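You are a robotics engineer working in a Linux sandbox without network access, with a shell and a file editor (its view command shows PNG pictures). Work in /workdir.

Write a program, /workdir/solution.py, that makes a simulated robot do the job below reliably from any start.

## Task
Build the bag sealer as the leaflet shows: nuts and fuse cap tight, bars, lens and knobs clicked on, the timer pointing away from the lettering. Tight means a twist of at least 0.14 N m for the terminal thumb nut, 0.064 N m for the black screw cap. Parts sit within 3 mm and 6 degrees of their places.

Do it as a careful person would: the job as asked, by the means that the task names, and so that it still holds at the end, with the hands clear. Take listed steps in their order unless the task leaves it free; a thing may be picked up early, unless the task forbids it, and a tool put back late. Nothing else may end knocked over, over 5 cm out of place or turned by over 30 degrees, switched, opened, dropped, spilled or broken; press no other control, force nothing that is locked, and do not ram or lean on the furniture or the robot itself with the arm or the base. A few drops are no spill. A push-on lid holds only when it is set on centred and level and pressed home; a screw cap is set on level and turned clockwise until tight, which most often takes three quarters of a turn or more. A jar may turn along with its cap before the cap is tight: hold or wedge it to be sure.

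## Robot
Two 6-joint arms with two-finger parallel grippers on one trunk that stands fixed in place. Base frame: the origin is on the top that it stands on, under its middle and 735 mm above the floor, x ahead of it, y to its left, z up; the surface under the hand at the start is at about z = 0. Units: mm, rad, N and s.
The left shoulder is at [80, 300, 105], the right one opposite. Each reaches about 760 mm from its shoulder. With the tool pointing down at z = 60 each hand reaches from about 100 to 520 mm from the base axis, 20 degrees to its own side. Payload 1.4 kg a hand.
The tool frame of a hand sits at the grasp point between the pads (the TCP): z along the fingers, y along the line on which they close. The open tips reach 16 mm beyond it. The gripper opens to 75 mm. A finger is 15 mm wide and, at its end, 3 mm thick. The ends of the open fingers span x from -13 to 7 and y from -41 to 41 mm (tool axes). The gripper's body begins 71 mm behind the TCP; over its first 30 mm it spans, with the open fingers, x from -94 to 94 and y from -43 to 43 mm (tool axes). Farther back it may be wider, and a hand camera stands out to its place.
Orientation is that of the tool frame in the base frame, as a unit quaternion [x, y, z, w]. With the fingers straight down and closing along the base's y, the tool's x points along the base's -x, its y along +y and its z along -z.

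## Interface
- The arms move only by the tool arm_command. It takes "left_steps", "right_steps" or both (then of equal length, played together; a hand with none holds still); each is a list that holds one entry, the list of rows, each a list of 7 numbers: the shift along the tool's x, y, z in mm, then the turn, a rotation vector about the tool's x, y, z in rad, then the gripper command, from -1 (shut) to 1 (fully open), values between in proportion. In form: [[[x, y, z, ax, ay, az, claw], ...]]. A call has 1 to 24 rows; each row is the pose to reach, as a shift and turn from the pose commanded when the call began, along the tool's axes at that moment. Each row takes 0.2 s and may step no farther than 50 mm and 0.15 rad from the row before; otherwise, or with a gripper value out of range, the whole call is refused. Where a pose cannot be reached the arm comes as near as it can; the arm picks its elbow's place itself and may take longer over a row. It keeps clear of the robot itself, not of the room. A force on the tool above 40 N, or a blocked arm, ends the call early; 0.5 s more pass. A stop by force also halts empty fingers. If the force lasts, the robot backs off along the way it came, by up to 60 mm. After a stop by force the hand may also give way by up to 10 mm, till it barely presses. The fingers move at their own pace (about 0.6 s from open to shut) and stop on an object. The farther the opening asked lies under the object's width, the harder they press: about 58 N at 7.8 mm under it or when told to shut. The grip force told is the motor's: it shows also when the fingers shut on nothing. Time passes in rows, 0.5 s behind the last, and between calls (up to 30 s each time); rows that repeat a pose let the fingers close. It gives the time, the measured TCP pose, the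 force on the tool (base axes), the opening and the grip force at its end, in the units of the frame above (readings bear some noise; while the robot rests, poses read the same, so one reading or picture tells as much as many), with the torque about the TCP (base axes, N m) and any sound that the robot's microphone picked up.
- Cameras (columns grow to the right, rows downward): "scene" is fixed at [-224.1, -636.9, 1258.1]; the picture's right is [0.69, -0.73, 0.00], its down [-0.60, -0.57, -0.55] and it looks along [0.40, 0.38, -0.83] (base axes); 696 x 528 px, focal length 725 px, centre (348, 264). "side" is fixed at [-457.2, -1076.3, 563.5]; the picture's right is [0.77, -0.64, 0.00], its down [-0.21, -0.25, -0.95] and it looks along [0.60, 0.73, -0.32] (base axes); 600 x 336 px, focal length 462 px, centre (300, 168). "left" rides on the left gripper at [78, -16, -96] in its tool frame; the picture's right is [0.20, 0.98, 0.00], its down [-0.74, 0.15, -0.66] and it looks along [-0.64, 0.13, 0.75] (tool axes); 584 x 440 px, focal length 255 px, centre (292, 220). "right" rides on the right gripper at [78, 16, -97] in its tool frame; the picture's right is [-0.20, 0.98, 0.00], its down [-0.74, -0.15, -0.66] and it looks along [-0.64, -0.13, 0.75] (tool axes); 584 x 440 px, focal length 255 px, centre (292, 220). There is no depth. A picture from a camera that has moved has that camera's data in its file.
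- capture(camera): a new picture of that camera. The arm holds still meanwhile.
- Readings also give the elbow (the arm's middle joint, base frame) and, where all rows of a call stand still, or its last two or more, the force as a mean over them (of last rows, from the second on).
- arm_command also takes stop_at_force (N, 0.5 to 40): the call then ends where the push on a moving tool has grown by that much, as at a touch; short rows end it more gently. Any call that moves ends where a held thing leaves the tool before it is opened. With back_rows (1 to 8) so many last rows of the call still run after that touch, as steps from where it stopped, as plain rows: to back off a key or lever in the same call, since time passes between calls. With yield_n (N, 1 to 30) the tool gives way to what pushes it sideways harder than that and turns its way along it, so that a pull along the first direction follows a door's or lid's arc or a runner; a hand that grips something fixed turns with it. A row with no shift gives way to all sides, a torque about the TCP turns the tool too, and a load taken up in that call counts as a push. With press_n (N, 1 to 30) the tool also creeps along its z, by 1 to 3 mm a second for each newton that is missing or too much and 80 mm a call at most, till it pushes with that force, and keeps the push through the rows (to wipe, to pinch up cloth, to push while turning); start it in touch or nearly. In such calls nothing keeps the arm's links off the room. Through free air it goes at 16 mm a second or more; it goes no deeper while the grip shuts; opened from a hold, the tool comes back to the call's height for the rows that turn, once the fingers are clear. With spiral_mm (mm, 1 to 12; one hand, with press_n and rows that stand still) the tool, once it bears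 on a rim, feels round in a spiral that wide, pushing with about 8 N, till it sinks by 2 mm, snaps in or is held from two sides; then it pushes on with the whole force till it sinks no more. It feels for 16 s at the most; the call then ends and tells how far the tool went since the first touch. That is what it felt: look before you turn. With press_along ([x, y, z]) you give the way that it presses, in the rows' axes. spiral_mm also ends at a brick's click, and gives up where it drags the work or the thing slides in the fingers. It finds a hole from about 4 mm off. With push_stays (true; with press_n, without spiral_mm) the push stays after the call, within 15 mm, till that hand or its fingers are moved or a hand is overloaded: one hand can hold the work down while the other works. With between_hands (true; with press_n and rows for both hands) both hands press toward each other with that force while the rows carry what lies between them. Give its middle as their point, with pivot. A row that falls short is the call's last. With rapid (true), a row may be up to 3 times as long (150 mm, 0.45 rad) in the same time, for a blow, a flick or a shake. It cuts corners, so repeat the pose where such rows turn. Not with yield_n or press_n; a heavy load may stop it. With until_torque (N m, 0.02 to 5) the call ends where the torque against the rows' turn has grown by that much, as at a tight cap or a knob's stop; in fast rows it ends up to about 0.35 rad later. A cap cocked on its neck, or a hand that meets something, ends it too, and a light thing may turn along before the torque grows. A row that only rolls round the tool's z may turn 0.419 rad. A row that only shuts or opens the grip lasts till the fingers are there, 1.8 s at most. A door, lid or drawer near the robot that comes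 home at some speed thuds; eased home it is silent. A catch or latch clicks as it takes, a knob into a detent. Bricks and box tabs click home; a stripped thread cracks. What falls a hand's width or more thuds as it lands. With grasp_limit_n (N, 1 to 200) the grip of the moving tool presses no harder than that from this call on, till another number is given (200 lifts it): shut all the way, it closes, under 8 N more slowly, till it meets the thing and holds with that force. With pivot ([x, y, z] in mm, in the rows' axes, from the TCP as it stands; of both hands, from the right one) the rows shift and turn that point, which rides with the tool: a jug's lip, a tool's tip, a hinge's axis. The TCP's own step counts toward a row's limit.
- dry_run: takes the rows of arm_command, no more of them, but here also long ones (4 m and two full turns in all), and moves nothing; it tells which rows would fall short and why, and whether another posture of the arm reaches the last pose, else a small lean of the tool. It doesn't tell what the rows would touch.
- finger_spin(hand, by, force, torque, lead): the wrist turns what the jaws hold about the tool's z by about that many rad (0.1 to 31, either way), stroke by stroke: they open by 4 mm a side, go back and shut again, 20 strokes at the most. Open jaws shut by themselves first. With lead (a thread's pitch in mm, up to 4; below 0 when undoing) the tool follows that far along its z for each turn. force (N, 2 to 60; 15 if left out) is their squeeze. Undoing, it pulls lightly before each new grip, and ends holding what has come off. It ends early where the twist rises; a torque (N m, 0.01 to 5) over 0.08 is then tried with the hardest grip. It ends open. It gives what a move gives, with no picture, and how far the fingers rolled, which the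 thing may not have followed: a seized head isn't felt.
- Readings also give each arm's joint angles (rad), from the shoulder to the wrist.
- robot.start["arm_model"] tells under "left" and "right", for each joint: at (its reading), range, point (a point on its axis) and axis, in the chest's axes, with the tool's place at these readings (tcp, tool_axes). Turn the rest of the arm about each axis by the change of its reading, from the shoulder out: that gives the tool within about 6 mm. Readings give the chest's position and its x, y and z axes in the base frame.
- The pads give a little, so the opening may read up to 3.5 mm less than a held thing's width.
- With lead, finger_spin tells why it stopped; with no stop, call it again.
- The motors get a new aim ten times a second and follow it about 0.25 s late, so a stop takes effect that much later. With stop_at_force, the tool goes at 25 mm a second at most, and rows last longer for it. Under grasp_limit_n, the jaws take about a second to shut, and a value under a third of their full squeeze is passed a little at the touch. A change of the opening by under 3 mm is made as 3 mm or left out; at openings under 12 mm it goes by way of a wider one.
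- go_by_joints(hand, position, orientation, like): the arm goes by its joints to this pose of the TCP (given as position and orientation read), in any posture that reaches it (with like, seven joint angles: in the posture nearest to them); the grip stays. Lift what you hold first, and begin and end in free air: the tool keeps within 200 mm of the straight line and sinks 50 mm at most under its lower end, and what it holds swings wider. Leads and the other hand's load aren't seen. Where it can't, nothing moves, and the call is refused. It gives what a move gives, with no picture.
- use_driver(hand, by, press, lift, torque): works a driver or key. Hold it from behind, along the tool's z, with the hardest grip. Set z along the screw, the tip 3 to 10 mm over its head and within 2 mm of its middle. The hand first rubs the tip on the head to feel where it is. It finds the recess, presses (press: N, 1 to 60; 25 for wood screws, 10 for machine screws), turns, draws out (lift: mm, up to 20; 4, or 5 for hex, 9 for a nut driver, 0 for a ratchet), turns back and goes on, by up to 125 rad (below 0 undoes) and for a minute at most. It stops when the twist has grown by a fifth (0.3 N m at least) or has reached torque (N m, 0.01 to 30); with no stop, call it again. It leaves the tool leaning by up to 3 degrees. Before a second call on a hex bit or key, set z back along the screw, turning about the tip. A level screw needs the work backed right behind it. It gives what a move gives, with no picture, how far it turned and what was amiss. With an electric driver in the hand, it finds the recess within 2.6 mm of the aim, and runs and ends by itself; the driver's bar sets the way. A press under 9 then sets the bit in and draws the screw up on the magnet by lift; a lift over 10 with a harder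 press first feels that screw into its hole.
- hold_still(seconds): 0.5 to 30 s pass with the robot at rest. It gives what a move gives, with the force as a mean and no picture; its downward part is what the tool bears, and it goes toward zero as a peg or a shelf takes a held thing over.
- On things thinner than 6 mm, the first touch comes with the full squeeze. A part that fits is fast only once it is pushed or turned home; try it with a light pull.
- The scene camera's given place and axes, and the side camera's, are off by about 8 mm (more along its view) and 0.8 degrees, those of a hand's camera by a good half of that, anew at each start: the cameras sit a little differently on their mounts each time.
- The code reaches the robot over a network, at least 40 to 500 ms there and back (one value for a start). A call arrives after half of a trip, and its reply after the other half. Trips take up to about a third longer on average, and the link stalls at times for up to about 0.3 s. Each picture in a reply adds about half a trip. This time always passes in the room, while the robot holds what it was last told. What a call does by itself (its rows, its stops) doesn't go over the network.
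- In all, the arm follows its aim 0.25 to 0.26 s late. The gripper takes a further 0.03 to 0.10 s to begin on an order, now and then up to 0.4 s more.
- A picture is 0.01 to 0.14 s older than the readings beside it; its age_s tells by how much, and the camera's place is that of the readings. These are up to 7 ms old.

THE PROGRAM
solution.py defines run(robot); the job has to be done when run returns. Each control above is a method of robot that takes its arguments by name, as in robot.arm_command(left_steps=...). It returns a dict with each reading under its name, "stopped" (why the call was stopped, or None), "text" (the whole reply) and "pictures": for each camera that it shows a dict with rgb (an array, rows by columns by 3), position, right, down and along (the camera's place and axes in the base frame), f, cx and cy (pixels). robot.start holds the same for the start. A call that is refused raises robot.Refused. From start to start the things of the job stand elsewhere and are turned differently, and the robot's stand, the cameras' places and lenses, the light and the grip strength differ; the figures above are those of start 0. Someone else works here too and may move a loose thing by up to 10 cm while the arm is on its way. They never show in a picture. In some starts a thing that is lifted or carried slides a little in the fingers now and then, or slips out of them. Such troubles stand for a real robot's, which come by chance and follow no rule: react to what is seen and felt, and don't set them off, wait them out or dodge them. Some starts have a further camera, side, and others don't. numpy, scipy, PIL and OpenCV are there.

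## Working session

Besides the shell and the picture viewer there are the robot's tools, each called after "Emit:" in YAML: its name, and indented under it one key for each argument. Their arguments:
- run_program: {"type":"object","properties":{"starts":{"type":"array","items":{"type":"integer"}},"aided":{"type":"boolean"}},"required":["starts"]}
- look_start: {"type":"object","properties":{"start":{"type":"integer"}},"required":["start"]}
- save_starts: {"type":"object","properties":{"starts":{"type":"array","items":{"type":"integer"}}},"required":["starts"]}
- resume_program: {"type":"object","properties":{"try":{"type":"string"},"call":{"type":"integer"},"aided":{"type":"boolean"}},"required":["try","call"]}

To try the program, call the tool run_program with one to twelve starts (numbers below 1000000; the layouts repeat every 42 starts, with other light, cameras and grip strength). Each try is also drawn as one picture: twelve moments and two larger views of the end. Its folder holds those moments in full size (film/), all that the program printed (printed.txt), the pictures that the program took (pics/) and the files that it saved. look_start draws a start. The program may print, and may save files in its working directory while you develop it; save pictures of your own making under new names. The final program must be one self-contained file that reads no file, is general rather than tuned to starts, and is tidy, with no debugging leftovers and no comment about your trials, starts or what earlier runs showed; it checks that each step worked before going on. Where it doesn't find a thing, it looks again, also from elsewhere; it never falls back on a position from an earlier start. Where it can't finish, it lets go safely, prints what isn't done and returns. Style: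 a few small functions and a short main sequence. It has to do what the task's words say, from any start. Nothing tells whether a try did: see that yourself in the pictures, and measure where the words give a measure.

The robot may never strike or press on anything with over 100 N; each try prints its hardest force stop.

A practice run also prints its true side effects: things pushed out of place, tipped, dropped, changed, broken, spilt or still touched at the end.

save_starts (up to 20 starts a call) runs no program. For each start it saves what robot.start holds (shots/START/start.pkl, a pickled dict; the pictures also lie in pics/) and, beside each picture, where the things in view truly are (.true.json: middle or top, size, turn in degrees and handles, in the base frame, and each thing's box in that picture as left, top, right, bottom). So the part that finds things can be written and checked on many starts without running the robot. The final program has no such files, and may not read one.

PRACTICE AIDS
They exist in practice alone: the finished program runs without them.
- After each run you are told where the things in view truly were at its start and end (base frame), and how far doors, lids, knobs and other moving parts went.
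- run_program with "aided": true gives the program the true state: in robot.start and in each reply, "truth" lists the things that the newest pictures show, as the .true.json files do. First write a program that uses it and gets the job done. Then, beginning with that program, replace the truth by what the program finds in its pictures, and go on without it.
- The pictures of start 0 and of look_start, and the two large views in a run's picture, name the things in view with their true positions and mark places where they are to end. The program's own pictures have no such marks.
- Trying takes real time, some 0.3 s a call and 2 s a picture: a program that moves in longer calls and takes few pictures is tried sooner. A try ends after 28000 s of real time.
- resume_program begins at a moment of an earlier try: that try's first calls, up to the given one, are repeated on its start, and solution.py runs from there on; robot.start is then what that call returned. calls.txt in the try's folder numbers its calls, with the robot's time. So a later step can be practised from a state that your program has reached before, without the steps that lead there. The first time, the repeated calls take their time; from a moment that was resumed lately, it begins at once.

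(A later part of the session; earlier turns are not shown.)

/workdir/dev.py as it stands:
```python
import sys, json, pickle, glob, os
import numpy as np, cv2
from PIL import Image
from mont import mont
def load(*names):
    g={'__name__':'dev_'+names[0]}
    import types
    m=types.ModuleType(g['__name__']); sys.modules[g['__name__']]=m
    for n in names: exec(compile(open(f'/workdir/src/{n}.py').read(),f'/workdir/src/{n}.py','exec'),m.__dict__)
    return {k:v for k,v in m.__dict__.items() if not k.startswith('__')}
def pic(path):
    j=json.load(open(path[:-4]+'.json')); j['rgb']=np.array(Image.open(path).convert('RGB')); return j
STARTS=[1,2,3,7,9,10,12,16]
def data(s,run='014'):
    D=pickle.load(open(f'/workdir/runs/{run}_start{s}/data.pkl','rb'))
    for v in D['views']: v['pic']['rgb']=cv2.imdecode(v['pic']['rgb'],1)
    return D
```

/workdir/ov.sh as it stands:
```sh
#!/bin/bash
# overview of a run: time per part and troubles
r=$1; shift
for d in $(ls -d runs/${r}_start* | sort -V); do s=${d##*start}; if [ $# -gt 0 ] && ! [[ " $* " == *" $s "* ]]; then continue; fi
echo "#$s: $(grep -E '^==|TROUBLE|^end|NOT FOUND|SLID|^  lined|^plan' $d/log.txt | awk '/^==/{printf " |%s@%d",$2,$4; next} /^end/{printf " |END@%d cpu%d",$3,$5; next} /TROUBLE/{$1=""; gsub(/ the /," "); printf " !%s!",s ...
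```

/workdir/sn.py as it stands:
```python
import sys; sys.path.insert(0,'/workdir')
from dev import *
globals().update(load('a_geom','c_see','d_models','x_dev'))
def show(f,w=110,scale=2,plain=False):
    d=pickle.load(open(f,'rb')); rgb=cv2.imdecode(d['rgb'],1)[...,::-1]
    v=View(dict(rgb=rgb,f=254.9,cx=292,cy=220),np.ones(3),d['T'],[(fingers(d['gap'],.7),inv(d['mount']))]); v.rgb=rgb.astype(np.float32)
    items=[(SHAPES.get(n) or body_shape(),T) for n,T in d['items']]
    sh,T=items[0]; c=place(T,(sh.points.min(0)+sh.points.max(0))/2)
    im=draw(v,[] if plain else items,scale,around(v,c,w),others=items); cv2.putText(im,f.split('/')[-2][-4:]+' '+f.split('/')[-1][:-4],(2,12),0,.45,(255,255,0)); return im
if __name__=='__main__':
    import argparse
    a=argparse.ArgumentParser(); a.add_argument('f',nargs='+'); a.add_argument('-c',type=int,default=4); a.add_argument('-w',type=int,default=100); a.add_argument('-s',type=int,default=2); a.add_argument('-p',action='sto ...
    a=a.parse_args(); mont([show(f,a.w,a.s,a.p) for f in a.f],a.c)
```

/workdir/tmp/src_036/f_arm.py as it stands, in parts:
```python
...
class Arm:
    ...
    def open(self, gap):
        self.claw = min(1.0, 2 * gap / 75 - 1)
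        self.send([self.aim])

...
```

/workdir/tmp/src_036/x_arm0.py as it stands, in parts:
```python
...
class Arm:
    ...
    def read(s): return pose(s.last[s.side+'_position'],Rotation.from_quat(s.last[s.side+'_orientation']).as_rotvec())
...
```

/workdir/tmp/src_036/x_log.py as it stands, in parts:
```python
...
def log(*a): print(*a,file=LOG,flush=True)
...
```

```bash
cd /workdir && ./ov.sh 036 | cut -c1-900; grep -vE "^(    dry|      down|    still|RES|tray|body|calib|leaflet|  way|    settled|    locate|      bore)" runs/036_start87/log.txt | sed -n '/== strip/,$p' | head -70 | cut -c1-170
```

```text
#43:  |insulator@0 l. |strip@181 l. |nut@270 l. |nut@512 l. |cover@786 l. |bar@856 r. |bar@966 r. |spring@1035 l. |fuse@1075 r. |timer@1137 r. |lens@1197 r. |cap@1256 r r l. |lever@1549 l. r. l. |pin@1829 r.. |knob@2023 r. |END@2097 cpu322
#46:  |insulator@0 l. |strip@220 l. |nut@320 l. |nut@725 l. |cover@1068 l. |bar@1144 r. |bar@1210 r. |spring@1278 l. |fuse@1345 r. |timer@1413 r. |lens@1502 r. |cap@1561 r. |lever@1831 l. |pin@1955 r. |knob@2087 r. |END@2193 cpu247
#47:  |insulator@0 l. |strip@219 l. |nut@274 l. |nut@552 l ! nut is not where it was! l. |cover@1047 l. |bar@1181 r~~~. |bar@1266 r. |spring@1378 l. |fuse@1476 l. |timer@1539 l. |lens@1612 r.~.. ! lens does not go in! r... ! lens does not go in! r l. |cap@2413 r l. |lever@2696 l.~~ |pin@2794 r.~ |knob@3006 r. |END@3129 cpu388
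#48:  |insulator@0 l ! insulator is not where it was! l. |strip@381 l. |nut@453 l. |nut@793 l. |cover@1144 l. |bar@1254 r. |bar@1358 r. |spring@1439 l ! fingers did not get round spring! l. |fuse@1731 r. |timer@1803 r. |lens@1906 r.~ ! right arm was stopped: out of reach! r. |cap@2313 r.. |lever@2570 l. |pin@2690 r. |knob@2856 r. |END@2962 cpu311
#50:  |insulator@0 l ! insulator is not where it was! l.....~~... ! insulator does not go in! l. |strip@847 l. |nut@902 l. |nut@1177 l. |cover@1469 l. |bar@1538 r. |bar@1617 r. |spring@1699 l. |fuse@1757 r. |timer@1842 r. |lens@1934 r. |cap@2001 r r. |lever@2297 l. |pin@2375 r. |knob@2499 r. |END@2574 cpu357
#53:  |insulator@0 l. |strip@192 l. |nut@260 l. |nut@546 l. |cover@883 l. |bar@983 r. |bar@1065 r~. |spring@1142 l. |fuse@1191 l. |timer@1256 r l. |lens@1386 r ! fingers did not get round lens! l. |cap@1638 r. |lever@1913 l ! left arm was stopped: stopped in row 7 (lef! l. |pin@2146 r l. |knob@2315 r. |END@2429 cpu349
#54:  |insulator@0 l. |strip@188 l.. |nut@282 l. |nut@535 l. |cover@904 l. |bar@997 r. |bar@1115 r. |spring@1163 l. |fuse@1212 l. |timer@1263 l. |lens@1332 r. |cap@1391 r r ! cap does not come over its place! r r r l. |lever@2001 l. |pin@2107 r. |knob@2239 r. |END@2331 cpu440
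#55:  |insulator@0 l. |strip@228 l. |nut@318 l. |nut@670 l. |cover@1014 l. |bar@1142 r. |bar@1250 r. |spring@1301 l. |fuse@1394 r. l. |timer@1514 r. |lens@1573 r. |cap@1623 r r~ l.. |lever@1952 l. |pin@2037 r. |knob@2171 r. |END@2286 cpu325
#56:  |insulator@0 l.. |strip@225 l ! fingers did not get round strip! l. |nut@432 l. |nut@741 l ! fingers did not get round nut! ?timer l. |cover@1230 l. |bar@1304 r. |bar@1366 r. |spring@1451 l. |fuse@1518 r. |timer@1567 r. |lens@1760 r. |cap@1809 r r. |lever@2090 l. |pin@2202 r ! pin is not where it was! r l. |knob@2546 r. |END@2642 cpu494
#87:  |insulator@0 l. |strip@181 l ! left arm was stopped: stopped in row 1 (lef! l~ ! strip does not come over its place! l~~~ ! strip does not come over its place! r~~~~~ ! right arm was stopped: out of reach!~~~ l ! no hand can get strip to its place! l ! no hand can get strip to its place! l ! no hand can get strip to its place! r ! strip is not where it was! l ! no hand can get strip to its place! l ! no hand can get strip to its place! |END@1784 cpu529
#93:  |insulator@0 l. |strip@169 l. |nut@239 l. |nut@484 l. |cover@773 l. |bar@853 r. |bar@920 r. |spring@986 l. |fuse@1032 r. |timer@1090 r. |lens@1167 r l l. |cap@1331 r. |lever@1545 l. |pin@1618 r. |knob@1724 r. |END@1785 cpu205
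#108:  |insulator@0 l ! insulator is not where it was! l........ ! insulator does not go in! l. |strip@988 l. |nut@1053 l. |nut@1400 l. |cover@1705 l. |bar@1799 r r. |bar@1943 r~~~. |spring@2011 l. |fuse@2062 r. |timer@2143 r. |lens@2226 r. |cap@2288 r r. |lever@2534 l. |pin@2611 r. |knob@2731 r. |END@2821 cpu322
== strip t 181.5 cpu 149
plan strip left take 0.6 on 1.2 direct 1.8 spots 0 contact [0.  0.  0.8] tilt -7.5 inset 11
    see h40 [65.6] [ 1.9  0.4  1.7  0.  -0.4  0.2] miss [ 2.6  0.9 38.  -0.  -0.3 -0.2]
    see h14 [64.6 51.4] [ 2.2  0.7  1.5  0.  -0.5  0.1] miss [ 2.2 -0.1 13.4 -0.   0.4 -0.2]
    see h0 [65.4 50.2 39.9] [-1.5  0.2  2.5 -0.1 -1.1  0.1] miss [ 4.  -0.4 -1.7  0.2 -0.4  0. ]
  gap 5.3 width 6 16.8
    measure 0.72 [-0.3 -0.1  1.1  0.2 -2.1  0.5]
      >> heard: thud | stopped in row 1 (left hand): the held thing left the tool; the commanded pose is now the measured one ['heard']
TROUBLE the left arm was stopped: stopped in row 1 (left hand): the held thing left the tool; the commanded pose is now the measured one
    strip 0.48 3 0.48 bur 0.00 [326.2  43.5  97.7] 43
    strip 0.76 2 0.76 bur 0.00 [429.6 443.4   9. ] 14
plan strip left take 26.5 on 8.7 direct 35.2 spots 16 contact [82.   0.   2.2] tilt 7.5 inset 13
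    see h40 [75.2] [-1.  -0.6 -0.3  0.   0.   0.1] miss [-3.7  0.4 38.1 -0.3  0.3 -0.3]
    see h14 [74.7 72.7] [-1.  -0.4  0.1  0.   0.   0.2] miss [-3.   0.6 14.5  0.1 -0.4 -0.1]
    UNSETTLED 1.2 [-3.8 -3.4] extra [[0, 0, 0, 25, 18, 0], [0, 18, 6, 0, 0, 0], [2, 0, 0, -11, 5, -12], [0, 12, 20, -4, -9, -16]]
    see h0 [74.6 72.4 72.9] [-1.   0.4  0.3  0.1  0.1  0. ] miss [-0.6  1.3  3.5  0.1 -0.5 -0.2]
  gap 15.1 width 15.4 14.3
    measure 0.71 [ 0.6  0.3 -1.3 -0.2  1.  -0. ]
    measure 0.62 [ 0.1  0.4 -0.5 -0.4 -2.3  0.3]
    measure 0.61 [ 0.2  0.4 -0.3 -0.5 -1.9  0.5]
  miss [-0.2 -1.1 -3.1 -0.2 -0.4 -2.7] tilt 0.4 t 402.9
    measure 0.55 [ 0.3  0.4 -0.6 -0.5 -0.8  0.4]
  miss [ 0.1  0.1 -4.1  0.2  0.1 -1.9] tilt 1.1 t 411.2
    UNSETTLED 2.0 [-1.8 -1.1] extra [[0, -4, 3, -2, 2, -1], [-2, 0, -5, 0, -4, -4], [-3, -4, -8, -12, -2, -10], [-1, -4, 20, -12, -13, -12]]
    measure 0.62 [ 0.1  0.4 -0.  -0.4 -3.6  0.6]
  miss [-0.9  0.9  6.  -0.8  0.8  0.2] tilt 2.8 t 428.2
    UNSETTLED 0.9 [0.3 0.2] extra [[4, 0, 0, 0, 6, 2], [0, 0, 0, 0, 0, 0], [-3, -4, -8, -6, -1, -14], [-1, -4, 20, -16, -10, -7]]
    measure 0.61 [ 0.   0.4 -0.2 -0.4 -3.4  0.5]
  miss [ 0.2 -1.1 -0.4  0.2 -1.  -0.2] tilt 0.2 t 445.3
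    measure 0.55 [ 0.3  0.3 -0.9 -0.6  0.7  0.1]
    SLID 0.55 [ 1.   0.2 -2.5 -0.1  2.4 -0.1]
  miss [ -0.3   1.  -16.9   0.5   0.2  -4.8] tilt 5.8 t 447.4
TROUBLE the strip does not come over its place
    measure 0.71 [ 0.1  0.   0.4 -0.1 -1.  -0.1]
plan strip left take 29.5 on 11.8 direct 41.3 spots 16 contact [82.   0.   2.2] tilt 7.5 inset 13
    see h40 [77.2] [-0.9  0.4 -0.4  0.1  0.   0. ] miss [-4.9  1.8 38.9 -0.5  0.1 -0.2]
    see h14 [76.4 73.8] [-1.2  0.4 -0.2  0.1 -0.1  0.3] miss [-1.8  0.5 14.4 -0.2  0.   0.1]
    UNSETTLED 1.0 [-3.4 -3.2] extra [[0, 0, 0, 25, 3, 0], [0, 15, 10, 0, 0, 0], [9, -4, -9, -3, 7, -14], [-5, 4, 25, -17, -13, -11]]
    see h0 [76.1 73.3 70.9] [-0.6  1.5  0.2  0.2 -0.1  0.1] miss [-0.4  1.6  3.  -0.  -0.4 -0.1]
  gap 15.4 width 15.4 11.3
    measure 0.73 [ 0.4  0.4 -0.8 -0.3  1.3  0.2]
    measure 0.62 [ 0.1  0.4 -0.2 -0.5 -2.4  0.6]
    measure 0.61 [ 0.2  0.4 -0.3 -0.6 -2.   0.8]
  miss [-0.4 -1.5 -1.6 -0.4 -0.6 -1. ] tilt 0.3 t 661.8
    measure 0.54 [ 0.5  0.3 -0.9 -0.7  1.4  0.5]
    SLID 0.54 [ 2.2  0.1 -3.5 -0.5  4.1  0.1]
    SLID 0.55 [ 1.7  0.1 -2.6 -0.3  5.5 -0. ]
    SLID 0.56 [ 1.8  0.2 -2.5 -0.2  5.7 -0.1]
  miss [ -0.8   1.7 -22.5   0.5   0.7  -6.5] tilt 7.6 t 673.4
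    UNSETTLED 1.5 [-0.9 -0.9] extra [[0, -2, 1, 0, 0, 0], [3, 3, 0, 2, 8, 3], [5, -4, -10, -5, -1, -12], [-5, -8, 21, -3, 7, -10]]
    measure 0.59 [-0.5  0.1  1.  -0.1 -5.3  0.5]
  miss [-0.5 -0.4 12.8 -0.2  0.4  2. ] tilt 5.2 t 690.6
    measure 0.63 [-0.1 -0.1  0.  -0.3 -1.2 -0.3]
  miss [  0.3   0.9 -12.2   0.7  -0.4  -3.9] tilt 3.9 t 694.1
    UNSETTLED 1.3 [-0.4  0.9] extra [[0, 0, 3, 0, 0, 0], [2, -1, 0, 4, 25, 0], [5, -4, -10, -5, -2, -3], [-5, -8, 21, 12, 19, -10]]
    measure 0.55 [ 0.6 -0.3 -0.6 -0.4  3.5 -1. ]
  miss [  0.9   1.2 -13.    1.6   0.4  -2.1] tilt 5.2 t 711.1
    UNSETTLED 1.2 [-1.4 -0.4] extra [[0, 0, 3, 0, 0, 0], [0, 2, 0, 4, 25, 3], [5, -4, -10, -5, -2, -3], [-5, -8, 21, 23, 25, -8]]
TROUBLE the strip does not come over its place
      >> stopped in row 10 (left hand): the held thing left the tool; the commanded pose is now the measured one []
    strip 0.38 3 0.38 bur 0.00 [335.2  48.6  71.5] 6
    strip 0.23 1 0.23 bur 0.44 [398.8 341.4   1.6] 3
    strip 0.18 1 0.18 bur 0.47 [373.4 341.4   0.4] 3
    strip 0.22 1 0.22 bur 0.44 [356.7 341.1   0.9] 4
    strip 0.24 1 0.24 bur 0.42 [406.  341.5   1.1] 2
    strip 0.26 2 0.26 bur 0.00 [ 488.4 -178.1   11.5] 5
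    strip 0.15 1 0.15 bur 0.40 [332.3 341.2   1.8] 3
    strip 0.15 1 0.15 bur 0.26 [441.6 341.6   2.6] 4
    strip 0.30 1 0.30 bur 0.13 [410.3 550.1   6.7] 19
    strip 0.37 1 0.37 bur 0.03 [377.4 549.7   6.8] 31
```

View /workdir/runs/036_start87/film.png

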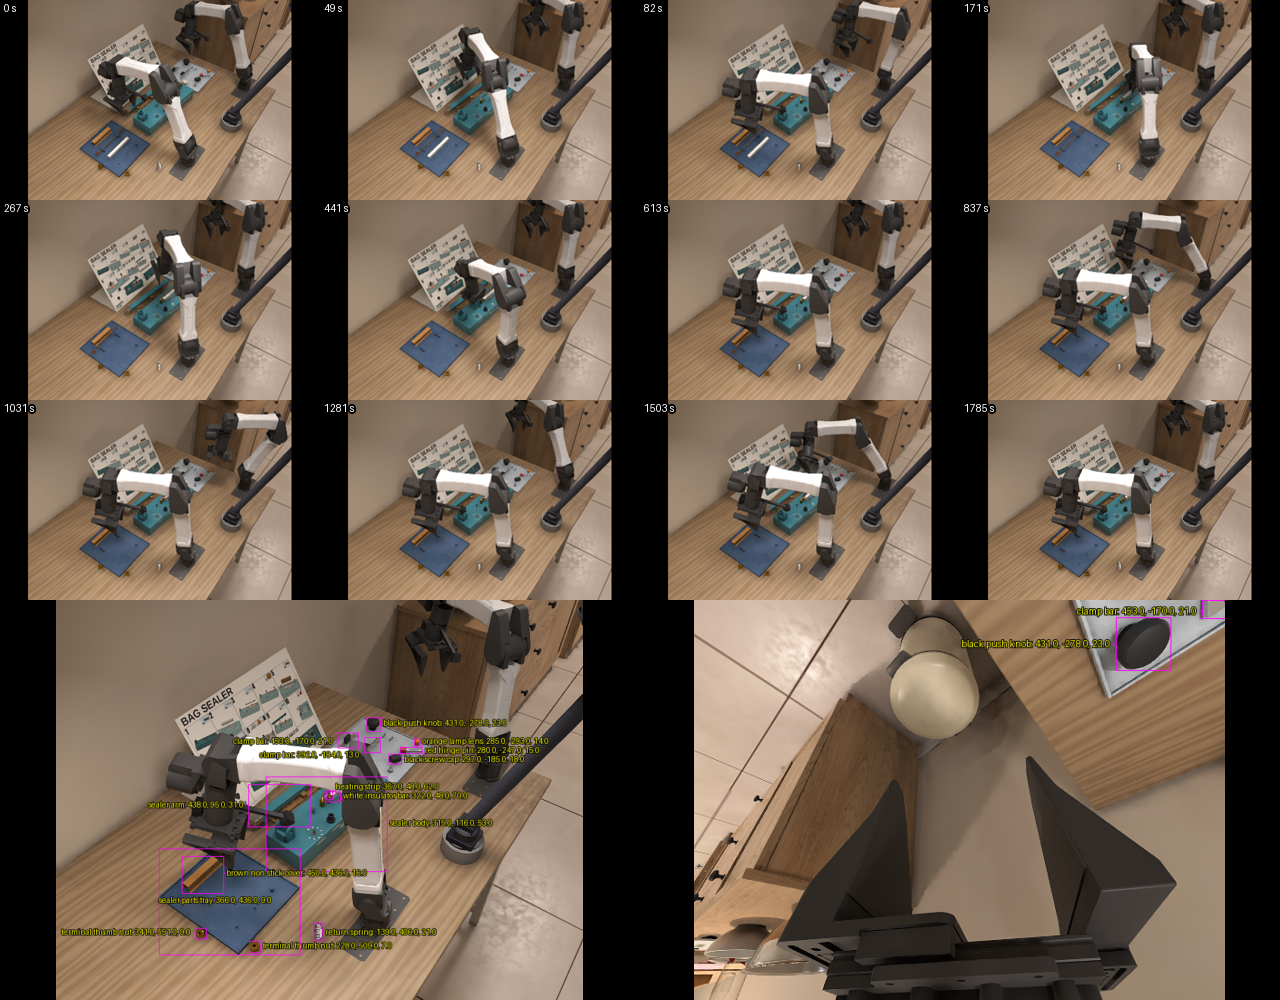

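```bash
cd /workdir && grep -l "left the tool" runs/0[23]*/log.txt | while read f; do echo $f $(grep -c "left the tool" $f) $(grep -m2 -B1 ">>.*left the tool" $f | cut -c1-90 | tr '\n' '|'); done | cut -c1-260 | tail -20; ls runs/036_start87/*.pkl | sed -n '8,60p' | xargs -n1 basename | tr '\n' ' '; grep -n "left the tool" runs/036_start87/calls.txt | cut -c1-200 | head
```

```text
runs/020_start5/log.txt 2 measure 0.79 0.79 [-0. -0.2 -0. -0.4 -0. 0.2] | >> heard: thud | stops so far: 2 | stopped in row 7 (left hand): the held thing left|
runs/023_start2/log.txt 2 measure 0.63 0.65 [ 0.3 0.1 -0.2 -0. 0.1 -0. ] | >> stopped in row 9 (left hand): the held thing left the tool; the commanded pose is|
runs/025_start0/log.txt 20 settled 1 1.1 [-0.6] extra | >> stopped in row 21 (right hand): the held thing left the tool; the commanded pose |--| settled 1 1.2 [-0.2] extra | >> stopped in row 21 (right hand): the held thing left the tool; the commanded pose |
runs/025_start10/log.txt 18 settled 1 0.4 [1.2] extra | >> stopped in row 23 (left hand): the held thing left the tool; the commanded pose i|--| settled 1 0.1 [0.8] extra | >> stopped in row 19 (left hand): the held thing left the tool; the commanded pose i|
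runs/025_start4/log.txt 22 settled 2 1.2 [-1.5] extra | >> stopped in row 24 (left hand): the held thing left the tool; the commanded pose i| >> stopped (left hand): the held thing left the tool; the commanded pose is now the |
runs/025_start9/log.txt 18 settled 1 0.8 [0.2] extra | >> stopped in row 15 (right hand): the held thing left the tool; the commanded pose |--| settled 0 0.8 [0.] extra | >> stopped in row 15 (right hand): the held thing left the tool; the commanded pose |
runs/028_start12/log.txt 2 measure 0.75 [ 0.1 0. -0. -0. 0.4 -0.1]| >> stopped in row 5 (left hand): the held thing left the tool; the commanded pose is|
runs/028_start13/log.txt 1 settled 1 0.6 [-1.3] extra | >> stopped in row 12 (right hand): the held thing left the tool; the commanded pose |
runs/028_start20/log.txt 2 miss [-0.9 -1.4 -2.1 -0.5 1.4 -8.4] tilt 3.2 t 2507.1| >> stopped in row 5 (left hand): the held thing left the tool; the commanded pose is|
runs/030_start28/log.txt 1 settled 3 0.2 [1.4] extra | >> stopped in row 18 (left hand): the held thing left the tool; the commanded pose i|
runs/034_start39/log.txt 3 gap 19.8 width 20.7 55.1| >> stopped in row 6 (left hand): the held thing left the tool; the commanded pose is|--| settled 2 0.7 [0.6]| >> stopped in row 20 (right hand): the held thing left the tool; the commanded pose |
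runs/035_start44/log.txt 2 settled 1 0.8 [0.2]| >> stopped in row 19 (left hand): the held thing left the tool; the commanded pose i|--| settled 1 1.3 [1.2]| >> stopped in row 19 (left hand): the held thing left the tool; the commanded pose i|
runs/035_start58/log.txt 2 settled 1 0.4 [-1.9]| >> stopped in row 19 (left hand): the held thing left the tool; the commanded pose i|--| settled 2 0.9 [0.3]| >> stopped in row 19 (left hand): the held thing left the tool; the commanded pose i|
runs/035_start68/log.txt 1 settled 0 1.5 [0.5]| >> stopped in row 17 (left hand): the held thing left the tool; the commanded pose i|
runs/036_start46/log.txt 2 settled 1 0.2 [-0.8]| >> stopped in row 23 (left hand): the held thing left the tool; the commanded pose i|--| settled 1 1.2 [-0.6]| >> stopped in row 23 (left hand): the held thing left the tool; the commanded pose i|
runs/036_start53/log.txt 3 settled 0 1.1 [0.7]| >> stopped in row 21 (left hand): the held thing left the tool; the commanded pose i|--| gap 25.7 width 25.4 51.7| >> stopped in row 7 (left hand): the held thing left the tool; the commanded pose is|
runs/036_start87/log.txt 3 measure 0.72 [-0.3 -0.1 1.1 0.2 -2.1 0.5]| >> heard: thud | stopped in row 1 (left hand): the held thing left the tool; the com|--|TROUBLE the strip does not come over its place| >> stopped in row 10 (left hand): the held thing left 
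s008_m_insulator.pkl s009_r_insulator.pkl s010_p_strip.pkl s011_p_strip.pkl s012_p_strip.pkl s013_m_strip.pkl s014_p_strip.pkl s015_p_strip.pkl s016_p_strip.pkl s017_m_strip.pkl s018_m_strip.pkl s019_m_strip.pkl s020_m_strip.pkl s021_m_strip.pkl s022_m_strip.pkl s023_m_strip.pkl s024_m_strip.pkl s025_p_strip.pkl s026_p_strip.pkl s027_p_strip.pkl s028_m_strip.pkl s029_m_strip.pkl s030_m_strip.pkl s031_m_strip.pkl s032_m_strip.pkl s033_m_strip.pkl s034_m_strip.pkl s035_p_strip.pkl s036_p_strip.pkl s037_p_strip.pkl s038_m_strip.pkl s039_m_strip.pkl s040_m_strip.pkl s041_p_strip.pkl survey1.pkl survey10.pkl survey2.pkl survey3.pkl survey4.pkl survey5.pkl survey6.pkl survey7.pkl survey8.pkl survey9.pkl 
```

```bash
cd /workdir && python3 sn.py runs/036_start87/s01[2-9]*.pkl runs/036_start87/s02[34]*.pkl runs/036_start87/s03[89]*.pkl -w 140 -s 1 -c 4; grep -vE "^(    dry|      down|    still|RES|tray|body|calib|leaflet|  way|    settled|    locate|      bore|    strip)" runs/036_start87/log.txt | sed -n '/== strip/,$p' | sed -n '58,100p' | cut -c1-150; grep "RES strip" runs/036_start87/log.txt
```

```text
      >> stopped in row 10 (left hand): the held thing left the tool; the commanded pose is now the measured one []
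plan strip right take 22.7 on 7.8 direct 30.5 spots 16 contact [82.   0.   2.2] tilt -30.0 inset 13
    see h50 [66.7] [-2.8  3.6 -1.2 -0.1  0.2 -1.9] miss [26.5  1.7 42.   1.1 -0.   1.3]
    see h14 [66.  61.2] [-5.8  3.3  1.6 -0.4  0.9 -1.8] miss [ 8.7 -0.2  8.1  0.3  0.6 -0.5]
    see h0 [65.3 62.7 56.8] [-6.2  3.4  2.2 -0.7  1.4 -1.7] miss [ 0.6  0.5 -1.3  0.1  0.4 -0.1]
  gap 15.1 width 15.4 12.9
    measure 0.34 [-0.5  0.2  0.7  0.8 -2.2  0.6]
    SLID 0.60 [-0.3  0.   0.8  1.1 -8.  -0. ]
    SLID 0.60 [-0.6 -0.   1.2  1.2 -7.5  0. ]
    SLID 0.60 [-0.3  0.   0.8  1.1 -8.  -0. ]
    measure 0.29 [ 0.3  0.4  1.4 -0.1  2.7  0. ]
    SLID 0.50 [ -0.4  -0.1   1.3   0.5 -15.5  -0.3]
    SLID 0.52 [ -0.4  -0.1   1.4   0.6 -14.1  -0.2]
      >> right hand out of reach, approached as far as the arm can: row 9 (row 9: joint 4 at its end (1 is at the shoulder); short by 3.0 mm and 0.035
TROUBLE the right arm was stopped: out of reach
    measure 0.26 [ 0.6 -0.6 -1.6  0.8  1.2 -0.1]
    SLID 0.48 [ 1.5 -0.1 -0.6  0.6 21.   0.2]
    SLID 0.49 [ 1.1 -0.1 -1.9 -0.8  3.8 -2.1]
    SLID 0.59 [ 1.4 -0.1 -1.5 -1.   3.9 -2.2]
plan strip left take inf on inf direct inf spots 0 contact [0.  0.  0.8] tilt -180.0 inset 7
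TROUBLE no hand can get the strip to its place
plan strip left take inf on inf direct inf spots 0 contact [0.  0.  0.8] tilt -180.0 inset 7
TROUBLE no hand can get the strip to its place
plan strip left take inf on inf direct inf spots 0 contact [0.  0.  0.8] tilt -180.0 inset 7
TROUBLE no hand can get the strip to its place
plan strip right take 13.7 on 5.4 direct 19.1 spots 16 contact [0.  0.  0.8] tilt -45.0 inset 13
    see h40 [18.7] [ 3.1 -5.1 -2.7  1.8 -0.1 -0.3] miss [ 17.2 -31.   25.6  -1.5  -0.5   1. ]
TROUBLE the strip is not where it was
plan strip left take inf on inf direct inf spots 0 contact [0.  0.  0.8] tilt -180.0 inset 7
TROUBLE no hand can get the strip to its place
plan strip left take inf on inf direct inf spots 0 contact [0.  0.  0.8] tilt -180.0 inset 7
TROUBLE no hand can get the strip to its place
end t 1784.6 cpu 529.350028997
RES strip [397.8 442.5  16.8] [ 0.8  7.5 -0.2] tilt 0/0 True
RES strip [429.  442.3   7.8] [ 3.   6.3 -0.2] tilt 0/180 True
RES strip [429.  442.9   7.8] [ 2.   6.9 -0.2] tilt 0/180 True
RES strip [316.9  53.   72.8] [ 6.9  6.  -3.2] tilt 0/171 True
RES strip [ 486.8 -170.5   12.4] [ 119.8 -218.5  -49.6] tilt 42/164 False
RES strip [412.9 548.9  11.7] [ 45.9 500.9 -50.3] tilt 49/164 False
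RES strip [418.6 548.5  11. ] [ 51.6 500.5 -51. ] tilt 51/164 False
RES strip [327.2  44.6  96.3] [-39.8  -3.4  34.3] tilt 43/164 False
RES strip [425.6 546.6  14. ] [ 58.6 498.6 -48. ] tilt 47/164 False
RES strip [ 486.3 -214.7   13.5] [ 119.3 -262.7  -48.5] tilt 39/164 False
```

View /workdir/tmp/m.png

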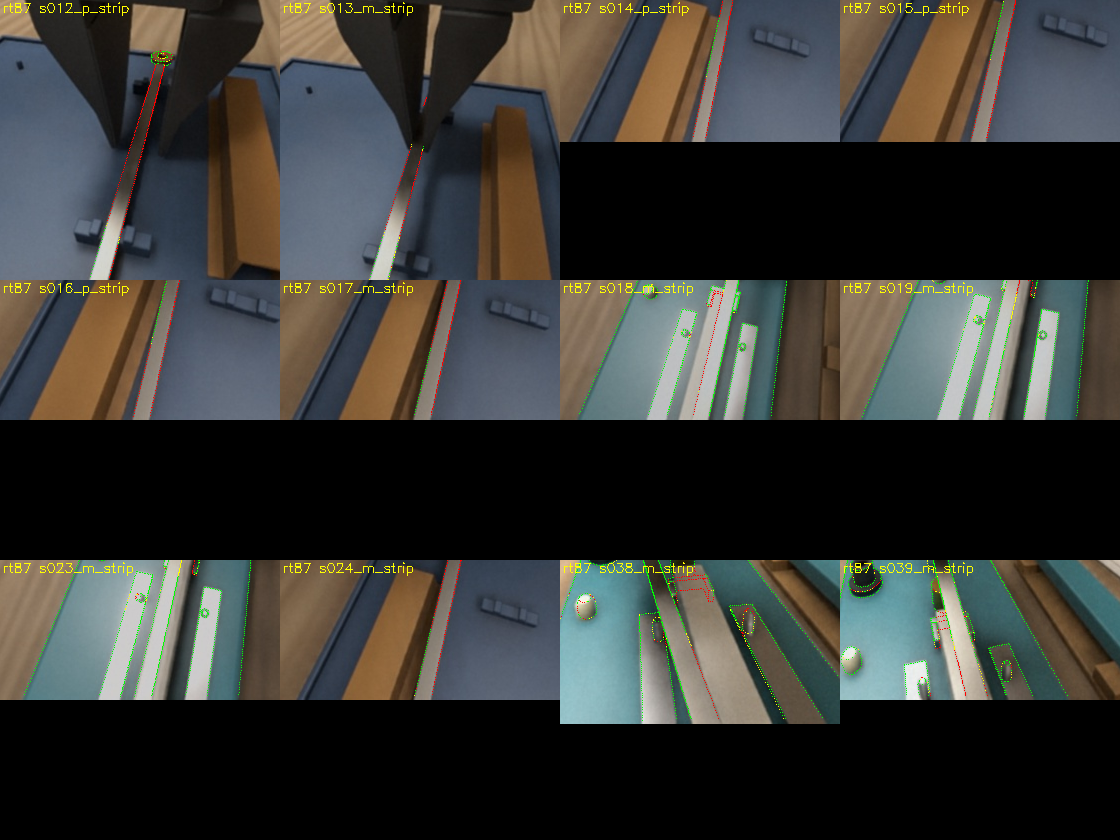

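```bash
cd /workdir && F='^(    dry|      down|    still|RES|tray|body|calib|leaflet|  way|    settled|      bore|    [a-z]+ -?[01]\.[0-9]+ [0-9]+ )'; for s in 108 50; do echo "#$s"; grep -vE "$F" runs/036_start$s/log.txt | sed -n '/== insulator/,/== strip/p' | grep -E "plan|see|TROUBLE|gap .* width|lined|looked|TRUE|SLID" | head -26 | cut -c1-140; grep -E "RES insulator" runs/036_start$s/log.txt | head -3; done
```

```text
#108
plan insulator left take 0.8 on 1.1 direct 1.8 spots 0 contact [ 0.   0.  10.5] tilt -15.0 inset 11
    see h40 [25.4] [  6.2   5.    6.5  -0.    0.  -10.3] miss [ 2.5  5.2 34.7  2.8 -0.2 10. ]
TROUBLE the insulator is not where it was
plan insulator left take 2.0 on 2.7 direct 4.7 spots 0 contact [ 0.   0.  10.5] tilt -30.0 inset 11
    see h40 [76.6] [ 0.3  0.1  1.2 -0.1 -0.2  0.1] miss [18.5  0.  34.5  0.1 -0.7 -0. ]
    see h14 [76.7 76.3] [ 3.5  0.9 -1.2 -0.4 -1.4 -0.2] miss [ 5.8  1.2 17.3  0.5 -1.8  0.1]
    see h0 [76.7 75.9 67. ] [ 3.4  1.  -0.4 -0.6 -1.2 -0.2] miss [-0.7  0.1  0.3  0.4 -0.2 -0.2]
  gap 13.2 width 14 38.2
  lined [ 0.   0.1 10. ] tilt 1.2 yaw 0.1 F [1.  1.5 0.6] gap 13.2
  looked [3.7 2.5 6.2] tilt 0.3 yaw 0.4 F [-1.2 -0.7  1. ] gap 13.2
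  TRUE insulator (array([0.8, 2.4, 8. ]), 2, np.float64(-179.0))
  lined [ 0.2  0.5 11.8] tilt 1.2 yaw -0.1 F [-0.2  0.3  0.2] gap 13.2
  looked [2.2 1.3 6.6] tilt 0.5 yaw 0.4 F [0.7 0.3 0.7] gap 13.2
  TRUE insulator (array([-0.2,  1.5,  8. ]), 1, np.float64(-179.0))
  lined [ 0.1 -0.2 11.2] tilt 0.7 yaw -0.0 F [ 1.2  0.9 -1.2] gap 13.2
  looked [-2.1 -0.3  3.3] tilt 0.8 yaw 0.3 F [1.3 0.5 4. ] gap 13.2
  TRUE insulator (array([-4.3, -0.3,  5. ]), 2, np.float64(-179.0))
  lined [ 0.3  0.2 12.2] tilt 1.7 yaw 0.0 F [0.7 0.3 0.8] gap 13.2
  looked [3.6 0.7 7.1] tilt 1.3 yaw 0.0 F [-4.  -2.1 -1. ] gap 13.2
  TRUE insulator (array([0.8, 1.4, 8. ]), 1, np.float64(-179.0))
  lined [ 0.6  0.1 10.7] tilt 0.1 yaw -0.1 F [ 0.1  0.2 -0.6] gap 13.2
  looked [-3.  -0.6  3.7] tilt 0.7 yaw 0.0 F [ 1.2 -0.4  2.2] gap 13.2
  TRUE insulator (array([-5.3, -0.3,  5. ]), 2, np.float64(-179.0))
  lined [ 0.4  0.1 12.4] tilt 1.0 yaw -0.2 F [ 0.3  1.3 -0.4] gap 13.2
  looked [3.6 2.  7.2] tilt 1.5 yaw -0.3 F [-0.7  0.4  2.3] gap 13.2
  TRUE insulator (array([0.8, 2.4, 8. ]), 1, np.float64(-179.0))
RES insulator [335.2 317.7  13.8] [ 4.2  2.7 -0.2] tilt 0/0 True
RES insulator [304.8 324.6  13.8] [ 3.8  2.6 -0.2] tilt 0/0 True
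RES insulator [303.6 325.5  13.8] [ 2.6  2.5 -0.2] tilt 0/0 True
#50
plan insulator left take 0.5 on 0.9 direct 1.4 spots 0 contact [ 0.   0.  10.5] tilt -7.5 inset 11
    see h40 [20.1] [-0.1 -6.3 -0.3  0.  -0.   0.1] miss [ 5.6 -6.9 40.2  0.1 -0.5 -0.1]
TROUBLE the insulator is not where it was
plan insulator left take 1.5 on 2.2 direct 3.7 spots 0 contact [ 0.   0.  10.5] tilt -22.5 inset 11
    see h40 [76.6] [ 0.3  0.5  1.6 -0.2 -0.3  0.2] miss [13.8  0.1 37.   0.1 -0.8 -0.3]
    see h14 [76.5 76.5] [ 0.4  0.3  1.3 -0.3 -0.4  0.1] miss [ 6.2 -0.2 13.5  0.1  0.3 -0.1]
    see h0 [76.6 76.3 76.5] [ 3.   0.6 -1.3 -0.3 -1.6 -0.3] miss [-1.9 -0.5  3.2  0.5 -1.1 -0. ]
  gap 13.0 width 14 46.3
  lined [ 0.7  0.3 10.1] tilt 1.4 yaw -0.0 F [ 0.1 -0.3 -0.2] gap 13.0
  looked [-2.9 -0.4  2.7] tilt 1.7 yaw -0.2 F [1.3 1.6 4.8] gap 13.0
  TRUE insulator (array([-3.3, -0.4,  3.9]), 3, np.float64(-180.0))
  lined [ 0.2  0.3 11.5] tilt 0.8 yaw 0.0 F [-0.1 -0.5  0.1] gap 13.0
  looked [-2.1 -0.3  2.9] tilt 1.3 yaw 0.2 F [1.8 0.9 5.2] gap 13.0
  TRUE insulator (array([-3.3, -0.4,  4.9]), 2, np.float64(-179.0))
  lined [ 0.7  0.1 11.5] tilt 0.9 yaw 0.0 F [0.9 1.2 1.1] gap 13.0
  looked [-2.4 -0.4  4. ] tilt 1.1 yaw 0.3 F [0.3 0.7 4.5] gap 13.0
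  TRUE insulator (array([-3.3, -0.4,  5.9]), 2, np.float64(-179.0))
  lined [ 0.9  0.1 11.7] tilt 1.0 yaw -0.2 F [-0.6  1.1 -0.6] gap 13.0
  looked [-0.8 -0.5  3.3] tilt 1.1 yaw 0.0 F [-1.5 -1.   3.7] gap 13.0
  TRUE insulator (array([-2.3, -0.7,  4.9]), 2, np.float64(-180.0))
  lined [ 0.7  0.1 12.4] tilt 1.5 yaw -0.1 F [-1.4  0.2 -0.6] gap 13.0
    SLID 0.62 [ 1.6 -0.1 -2.9  0.1  4.2  0.2]
    SLID 0.64 [ 1.3  0.  -2.5  0.2  4.   0.2]
  looked [-4.3 -0.6  3.1] tilt 2.8 yaw 0.2 F [1.  0.7 3.9] gap 13.0
  TRUE insulator (array([-3.3, -0.4,  3.9]), 3, np.float64(-180.0))
  lined [ 0.3 -0.2 11.3] tilt 1.2 yaw -0.0 F [ 0.4 -0.9 -0. ] gap 13.0
RES insulator [306.1 384.   13.8] [13.1 -8.  -0.2] tilt 0/0 True
RES insulator [294.1 411.9  13.9] [13.1 -8.1 -0.1] tilt 0/0 True
RES insulator [293.  409.9  13.9] [15.  -7.1 -0.1] tilt 0/0 True
```

```bash
cd /workdir && F='^(    dry|      down|    still|RES|tray|body|calib|leaflet|  way|    settled|      bore|    [a-z]+ -?[01]\.[0-9]+ [0-9]+ )'; grep -vE "$F" runs/036_start47/log.txt | sed -n '/== lens/,/== cap/p' | grep -E "plan|TROUBLE|gap .* width|lined|looked|TRUE|SLID|push (10|38)|relaxed|>>" | head -48 | cut -c1-130
```

```text
plan lens right take 0.7 on 1.1 direct 1.7 spots 0 contact [0 0 9] tilt -15.0 inset 11
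  gap 15.2 width 15.5 32.8
  lined [-0.1  0.  11.9] tilt 0.3  F [6.6 1.5 2.2] gap 14.8
    SLID 0.63 [ 1.5 -0.  -2.6 -0.  -1.8  0. ]
  looked [-0.1 -0.1  1.3] tilt 2.4  F [6.2 1.  2.2] gap 14.8
  TRUE lens (array([0.7, 0.2, 1.9]), 0, np.float64(80.0))
  push 10 [-0.1 -0.   0.2] tilt 2.4  F [-0.8  0.4  8.4] gap 14.8
      >> stopped in row 4 (right hand): the arm was blocked (hand on something outside); the commanded pose is now the measured on
  lined [-0.  -0.1 13.3] tilt 0.7  F [ 0.1  0.9 -0.6] gap 14.8
  looked [0.  0.5 1.6] tilt 0.2  F [-2.  -0.3 -0.4] gap 14.8
  TRUE lens (array([-0.3,  0.2,  1.9]), 3, np.float64(80.0))
  push 10 [ 0.5 -0.1  0.1] tilt 0.2  F [-2.4  0.1  8.1] gap 14.8
      >> stopped in row 4 (right hand): the arm was blocked (hand on something outside); the commanded pose is now the measured on
  lined [ 0.5  0.5 14.5] tilt 1.5  F [-5.  -0.1 -1.7] gap 14.8
  looked [-0.6  0.   3.3] tilt 0.6  F [-4.  -0.3 -0.1] gap 14.8
  TRUE lens (array([0.7, 0.2, 2.9]), 2, np.float64(80.0))
  push 10 [-0.2 -0.6  0.4] tilt 0.5  F [ 5.7 -0.4 12.1] gap 14.8
      >> stopped in row 4 (right hand): the arm was blocked (hand on something outside); the commanded pose is now the measured on
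TROUBLE the lens does not go in
plan lens right take 1.2 on 3.8 direct 5.0 spots 0 contact [0 0 9] tilt 15.0 inset 11
  gap 14.8 width 15.5 36.8
  lined [ 0.1  0.1 12.7] tilt 0.7  F [ 0.2 -6.6 -2.7] gap 14.8
  looked [-0.  -0.2  2.2] tilt 0.6  F [-0.3  1.   0.5] gap 14.8
  TRUE lens (array([0.7, 0.2, 1.9]), 1, np.float64(-180.0))
  push 10 [ 1.2 -0.7 -0.1] tilt 1.1  F [-0.3 -5.6  6.6] gap 14.8
      >> heard: snap ['heard', 'stops so far']
      >> heard: pop ['heard', 'stops so far']
  relaxed [-0.9 -0.   1.7] tilt 0.6  F [0.8 1.5 0.5] gap 14.8
      >> heard: snap ['heard', 'stops so far']
      >> heard: pop ['heard', 'stops so far']
  relaxed [-1.4 -0.7  1.8] tilt 0.6  F [-0.5 -3.3 -1.7] gap 14.8
      >> stopped in row 4 (right hand): the arm was blocked (hand on something outside); the commanded pose is now the measured on
  lined [-0.2  0.3 13.3] tilt 1.0  F [ 0.4 -2.5 -1.1] gap 14.8
  looked [-0.2 -0.4  2.6] tilt 0.5  F [-0.5  2.4  2.6] gap 14.8
  TRUE lens (array([0.7, 0.2, 1.9]), 1, np.float64(-180.0))
  push 10 [ 0.  -0.7  0.6] tilt 1.0  F [-0.9  4.6 11.2] gap 14.8
      >> stopped in row 4 (right hand): the arm was blocked (hand on something outside); the commanded pose is now the measured on
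  lined [-0.4  0.  12.7] tilt 0.9  F [ 0.  -0.4  1. ] gap 14.8
  looked [-0.3 -0.4  2.4] tilt 0.5  F [-1.7  5.9  2.4] gap 14.8
  TRUE lens (array([0.7, 0.2, 1.9]), 1, np.float64(179.0))
  push 10 [ 0.9 -0.1  0.6] tilt 0.9  F [-0.9  6.1 12. ] gap 14.8
      >> stopped in row 4 (right hand): the arm was blocked (hand on something outside); the commanded pose is now the measured on
TROUBLE the lens does not go in
plan lens right take 1.5 on 6.8 direct 8.7 spots 165 contact [0 0 9] tilt 0.0 inset 11
  gap 15.2 width 15.5 31.7
  TRUE lens (array([121.2, -86.7, -62.1]), 0, np.float64(15.0))
plan lens left take 3.0 on 3.3 direct 6.3 spots 0 contact [0 0 9] tilt 0.0 inset 11
  gap 14.8 width 15.5 32.7
```

```bash
cd /workdir && for s in 108 50; do echo "#$s"; sed -n '/== insulator/,/== strip/p' runs/036_start$s/log.txt | grep -E "lined|entered|slid|wiggled|looked|TRUE" | head -22 | cut -c1-90; done; cat pk.sh; python3 - <<'EOF'
import re,glob,numpy as np
# first pecks: where the part was seen after the entry, by part
from collections import defaultdict
D=defaultdict(list)
for f in glob.glob('/workdir/runs/03[456]_*/log.txt'):
    part=None; L=open(f).read().split('\n')
    for i,l in enumerate(L):
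        if l.startswith('plan'): part=l.split()[1]; n=0
        if l.startswith('  lined'): n+=1; D[part].append(n)
for p,v in D.items():
    v=np.array(v); print(p,np.bincount(v)[1:])
EOF
```

```text
#108
  lined [ 0.   0.1 10. ] tilt 1.2 yaw 0.1 F [1.  1.5 0.6] gap 13.2
  entered [-0.1  0.1  7.6] tilt 0.9 yaw 0.1 F [-1.7  0.4  2.8] gap 13.2
  slid [4.  1.3 8.2] tilt 1.1 yaw 0.0 F [-1.8 -1.7  0.1] gap 13.2
  wiggled [3.7 2.4 7.8] tilt 1.2 yaw -0.2 F [1.4 1.3 3.2] gap 13.2
  slid [4.2 1.4 7.9] tilt 1.1 yaw 0.1 F [-0.3 -0.3  2.3] gap 13.2
  wiggled [3.6 1.8 7.6] tilt 1.1 yaw -0.2 F [-2.7 -1.9  1.6] gap 13.2
  slid [3.8 1.8 7.9] tilt 1.1 yaw 0.0 F [-1.2 -0.7  1. ] gap 13.2
  looked [3.7 2.5 6.2] tilt 0.3 yaw 0.4 F [-1.2 -0.7  1. ] gap 13.2
  TRUE insulator (array([0.8, 2.4, 8. ]), 2, np.float64(-179.0))
  lined [ 0.2  0.5 11.8] tilt 1.2 yaw -0.1 F [-0.2  0.3  0.2] gap 13.2
  entered [-0.3  0.3  7.5] tilt 0.8 yaw -0.0 F [-6.9 -2.7  1. ] gap 13.2
  slid [0.8 1.  8.5] tilt 0.9 yaw 0.1 F [-0.8 -1.1  1.5] gap 13.2
  wiggled [0.8 1.2 7.9] tilt 1.0 yaw -0.2 F [-2.3 -0.4  1.6] gap 13.2
  slid [1.1 1.  8.2] tilt 1.0 yaw 0.1 F [ 0.5 -0.5  2.1] gap 13.2
  wiggled [1.  1.4 7.8] tilt 1.0 yaw -0.1 F [ 0.7 -0.   2.8] gap 13.2
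  slid [1.2 0.6 7.9] tilt 1.0 yaw 0.0 F [0.7 0.3 0.7] gap 13.2
  looked [2.2 1.3 6.6] tilt 0.5 yaw 0.4 F [0.7 0.3 0.7] gap 13.2
  TRUE insulator (array([-0.2,  1.5,  8. ]), 1, np.float64(-179.0))
  lined [ 0.1 -0.2 11.2] tilt 0.7 yaw -0.0 F [ 1.2  0.9 -1.2] gap 13.2
  entered [-0.3 -1.1  4.1] tilt 1.4 yaw 0.0 F [-1.9 -0.7  0.9] gap 13.2
  slid [-0.5 -1.   4.3] tilt 0.4 yaw 0.0 F [1.9 0.4 2.2] gap 13.2
  wiggled [-0.9 -1.1  3.7] tilt 0.3 yaw -0.1 F [2.2 0.8 4.4] gap 13.2
#50
  lined [ 0.7  0.3 10.1] tilt 1.4 yaw -0.0 F [ 0.1 -0.3 -0.2] gap 13.0
  entered [0.3 0.2 5. ] tilt 0.9 yaw 0.0 F [-0.6 -0.   0.2] gap 13.0
  slid [-0.5 -0.   3. ] tilt 0.5 yaw 0.0 F [ 1.3 -0.1  4.1] gap 13.0
  slid [-0.7  0.1  2.9] tilt 0.4 yaw 0.1 F [1.9 1.1 3.8] gap 13.0
  wiggled [-0.6  0.1  3.2] tilt 0.3 yaw -0.4 F [1.  0.6 6. ] gap 13.0
  slid [-1.1 -0.2  3.1] tilt 0.3 yaw -0.3 F [-0.8  0.9  3.3] gap 13.0
  wiggled [-1.3  0.4  3. ] tilt 0.3 yaw -0.3 F [1.4 1.1 3.9] gap 13.0
  slid [-1.2 -0.6  1.8] tilt 0.3 yaw -0.3 F [1.3 1.6 4.8] gap 13.0
  looked [-2.9 -0.4  2.7] tilt 1.7 yaw -0.2 F [1.3 1.6 4.8] gap 13.0
  TRUE insulator (array([-3.3, -0.4,  3.9]), 3, np.float64(-180.0))
  lined [ 0.2  0.3 11.5] tilt 0.8 yaw 0.0 F [-0.1 -0.5  0.1] gap 13.0
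  entered [-0.1 -0.5  5. ] tilt 0.6 yaw -0.1 F [-1.9 -0.   0.1] gap 13.0
  slid [-1.9 -0.4  2.2] tilt 0.7 yaw 0.1 F [2.2 2.3 4.7] gap 13.0
  slid [-1.7 -0.6  2. ] tilt 0.7 yaw 0.1 F [1.8 0.9 5.2] gap 13.0
  looked [-2.1 -0.3  2.9] tilt 1.3 yaw 0.2 F [1.8 0.9 5.2] gap 13.0
  TRUE insulator (array([-3.3, -0.4,  4.9]), 2, np.float64(-179.0))
  lined [ 0.7  0.1 11.5] tilt 0.9 yaw 0.0 F [0.9 1.2 1.1] gap 13.0
  entered [-0.8  0.   3.1] tilt 0.7 yaw -0.0 F [-1.4 -0.6  0.4] gap 13.0
  slid [-0.5  0.6  4.5] tilt 0.4 yaw -0.1 F [0.7 0.7 4.5] gap 13.0
  wiggled [-0.8  0.8  4.4] tilt 0.5 yaw -0.1 F [2.3 1.  4.9] gap 13.0
  slid [-0.6 -0.4  4.2] tilt 0.2 yaw 0.1 F [-0.3  0.4  3.7] gap 13.0
  wiggled [-0.9 -0.2  4.1] tilt 0.2 yaw -0.3 F [-0.2  0.4  3.5] gap 13.0
#!/bin/bash
# pk.sh run start part : pecks of a part
awk -v p="$3" '/^==/{on=($2==p)} on && /^plan|lined|looked|TRUE|TROUBLE|SLID|bedded/' runs/$1_start$2/log.txt | sed -E 's/array|np.float64//g; s/ +/ /g; s/\[ /[/g; s/-0\. /0 /g; s/\. / /g; s/ F \[.*//; s/ TRUE [a-z]+/ T/; s/[()]//g; s/ take.*contact//' | awk '/lined|^plan|TROUBLE/{printf "\n"} {printf "%s |",$0} END{print ""}' | cut -c1-${4:-200}
insulator [39  8  3  3  3  3  3  3]
strip [35  1]
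nut [75  4  4  4  4  4  4  4]
cover [33  9  2  1  1  1  1  1]
bar [66  1]
spring [33  1]
fuse [34]
timer [32]
lens [40  8  8  4  4  4  4  4]
cap [31  3]
lever [37  2  1]
pin [33  1]
knob [31]
```

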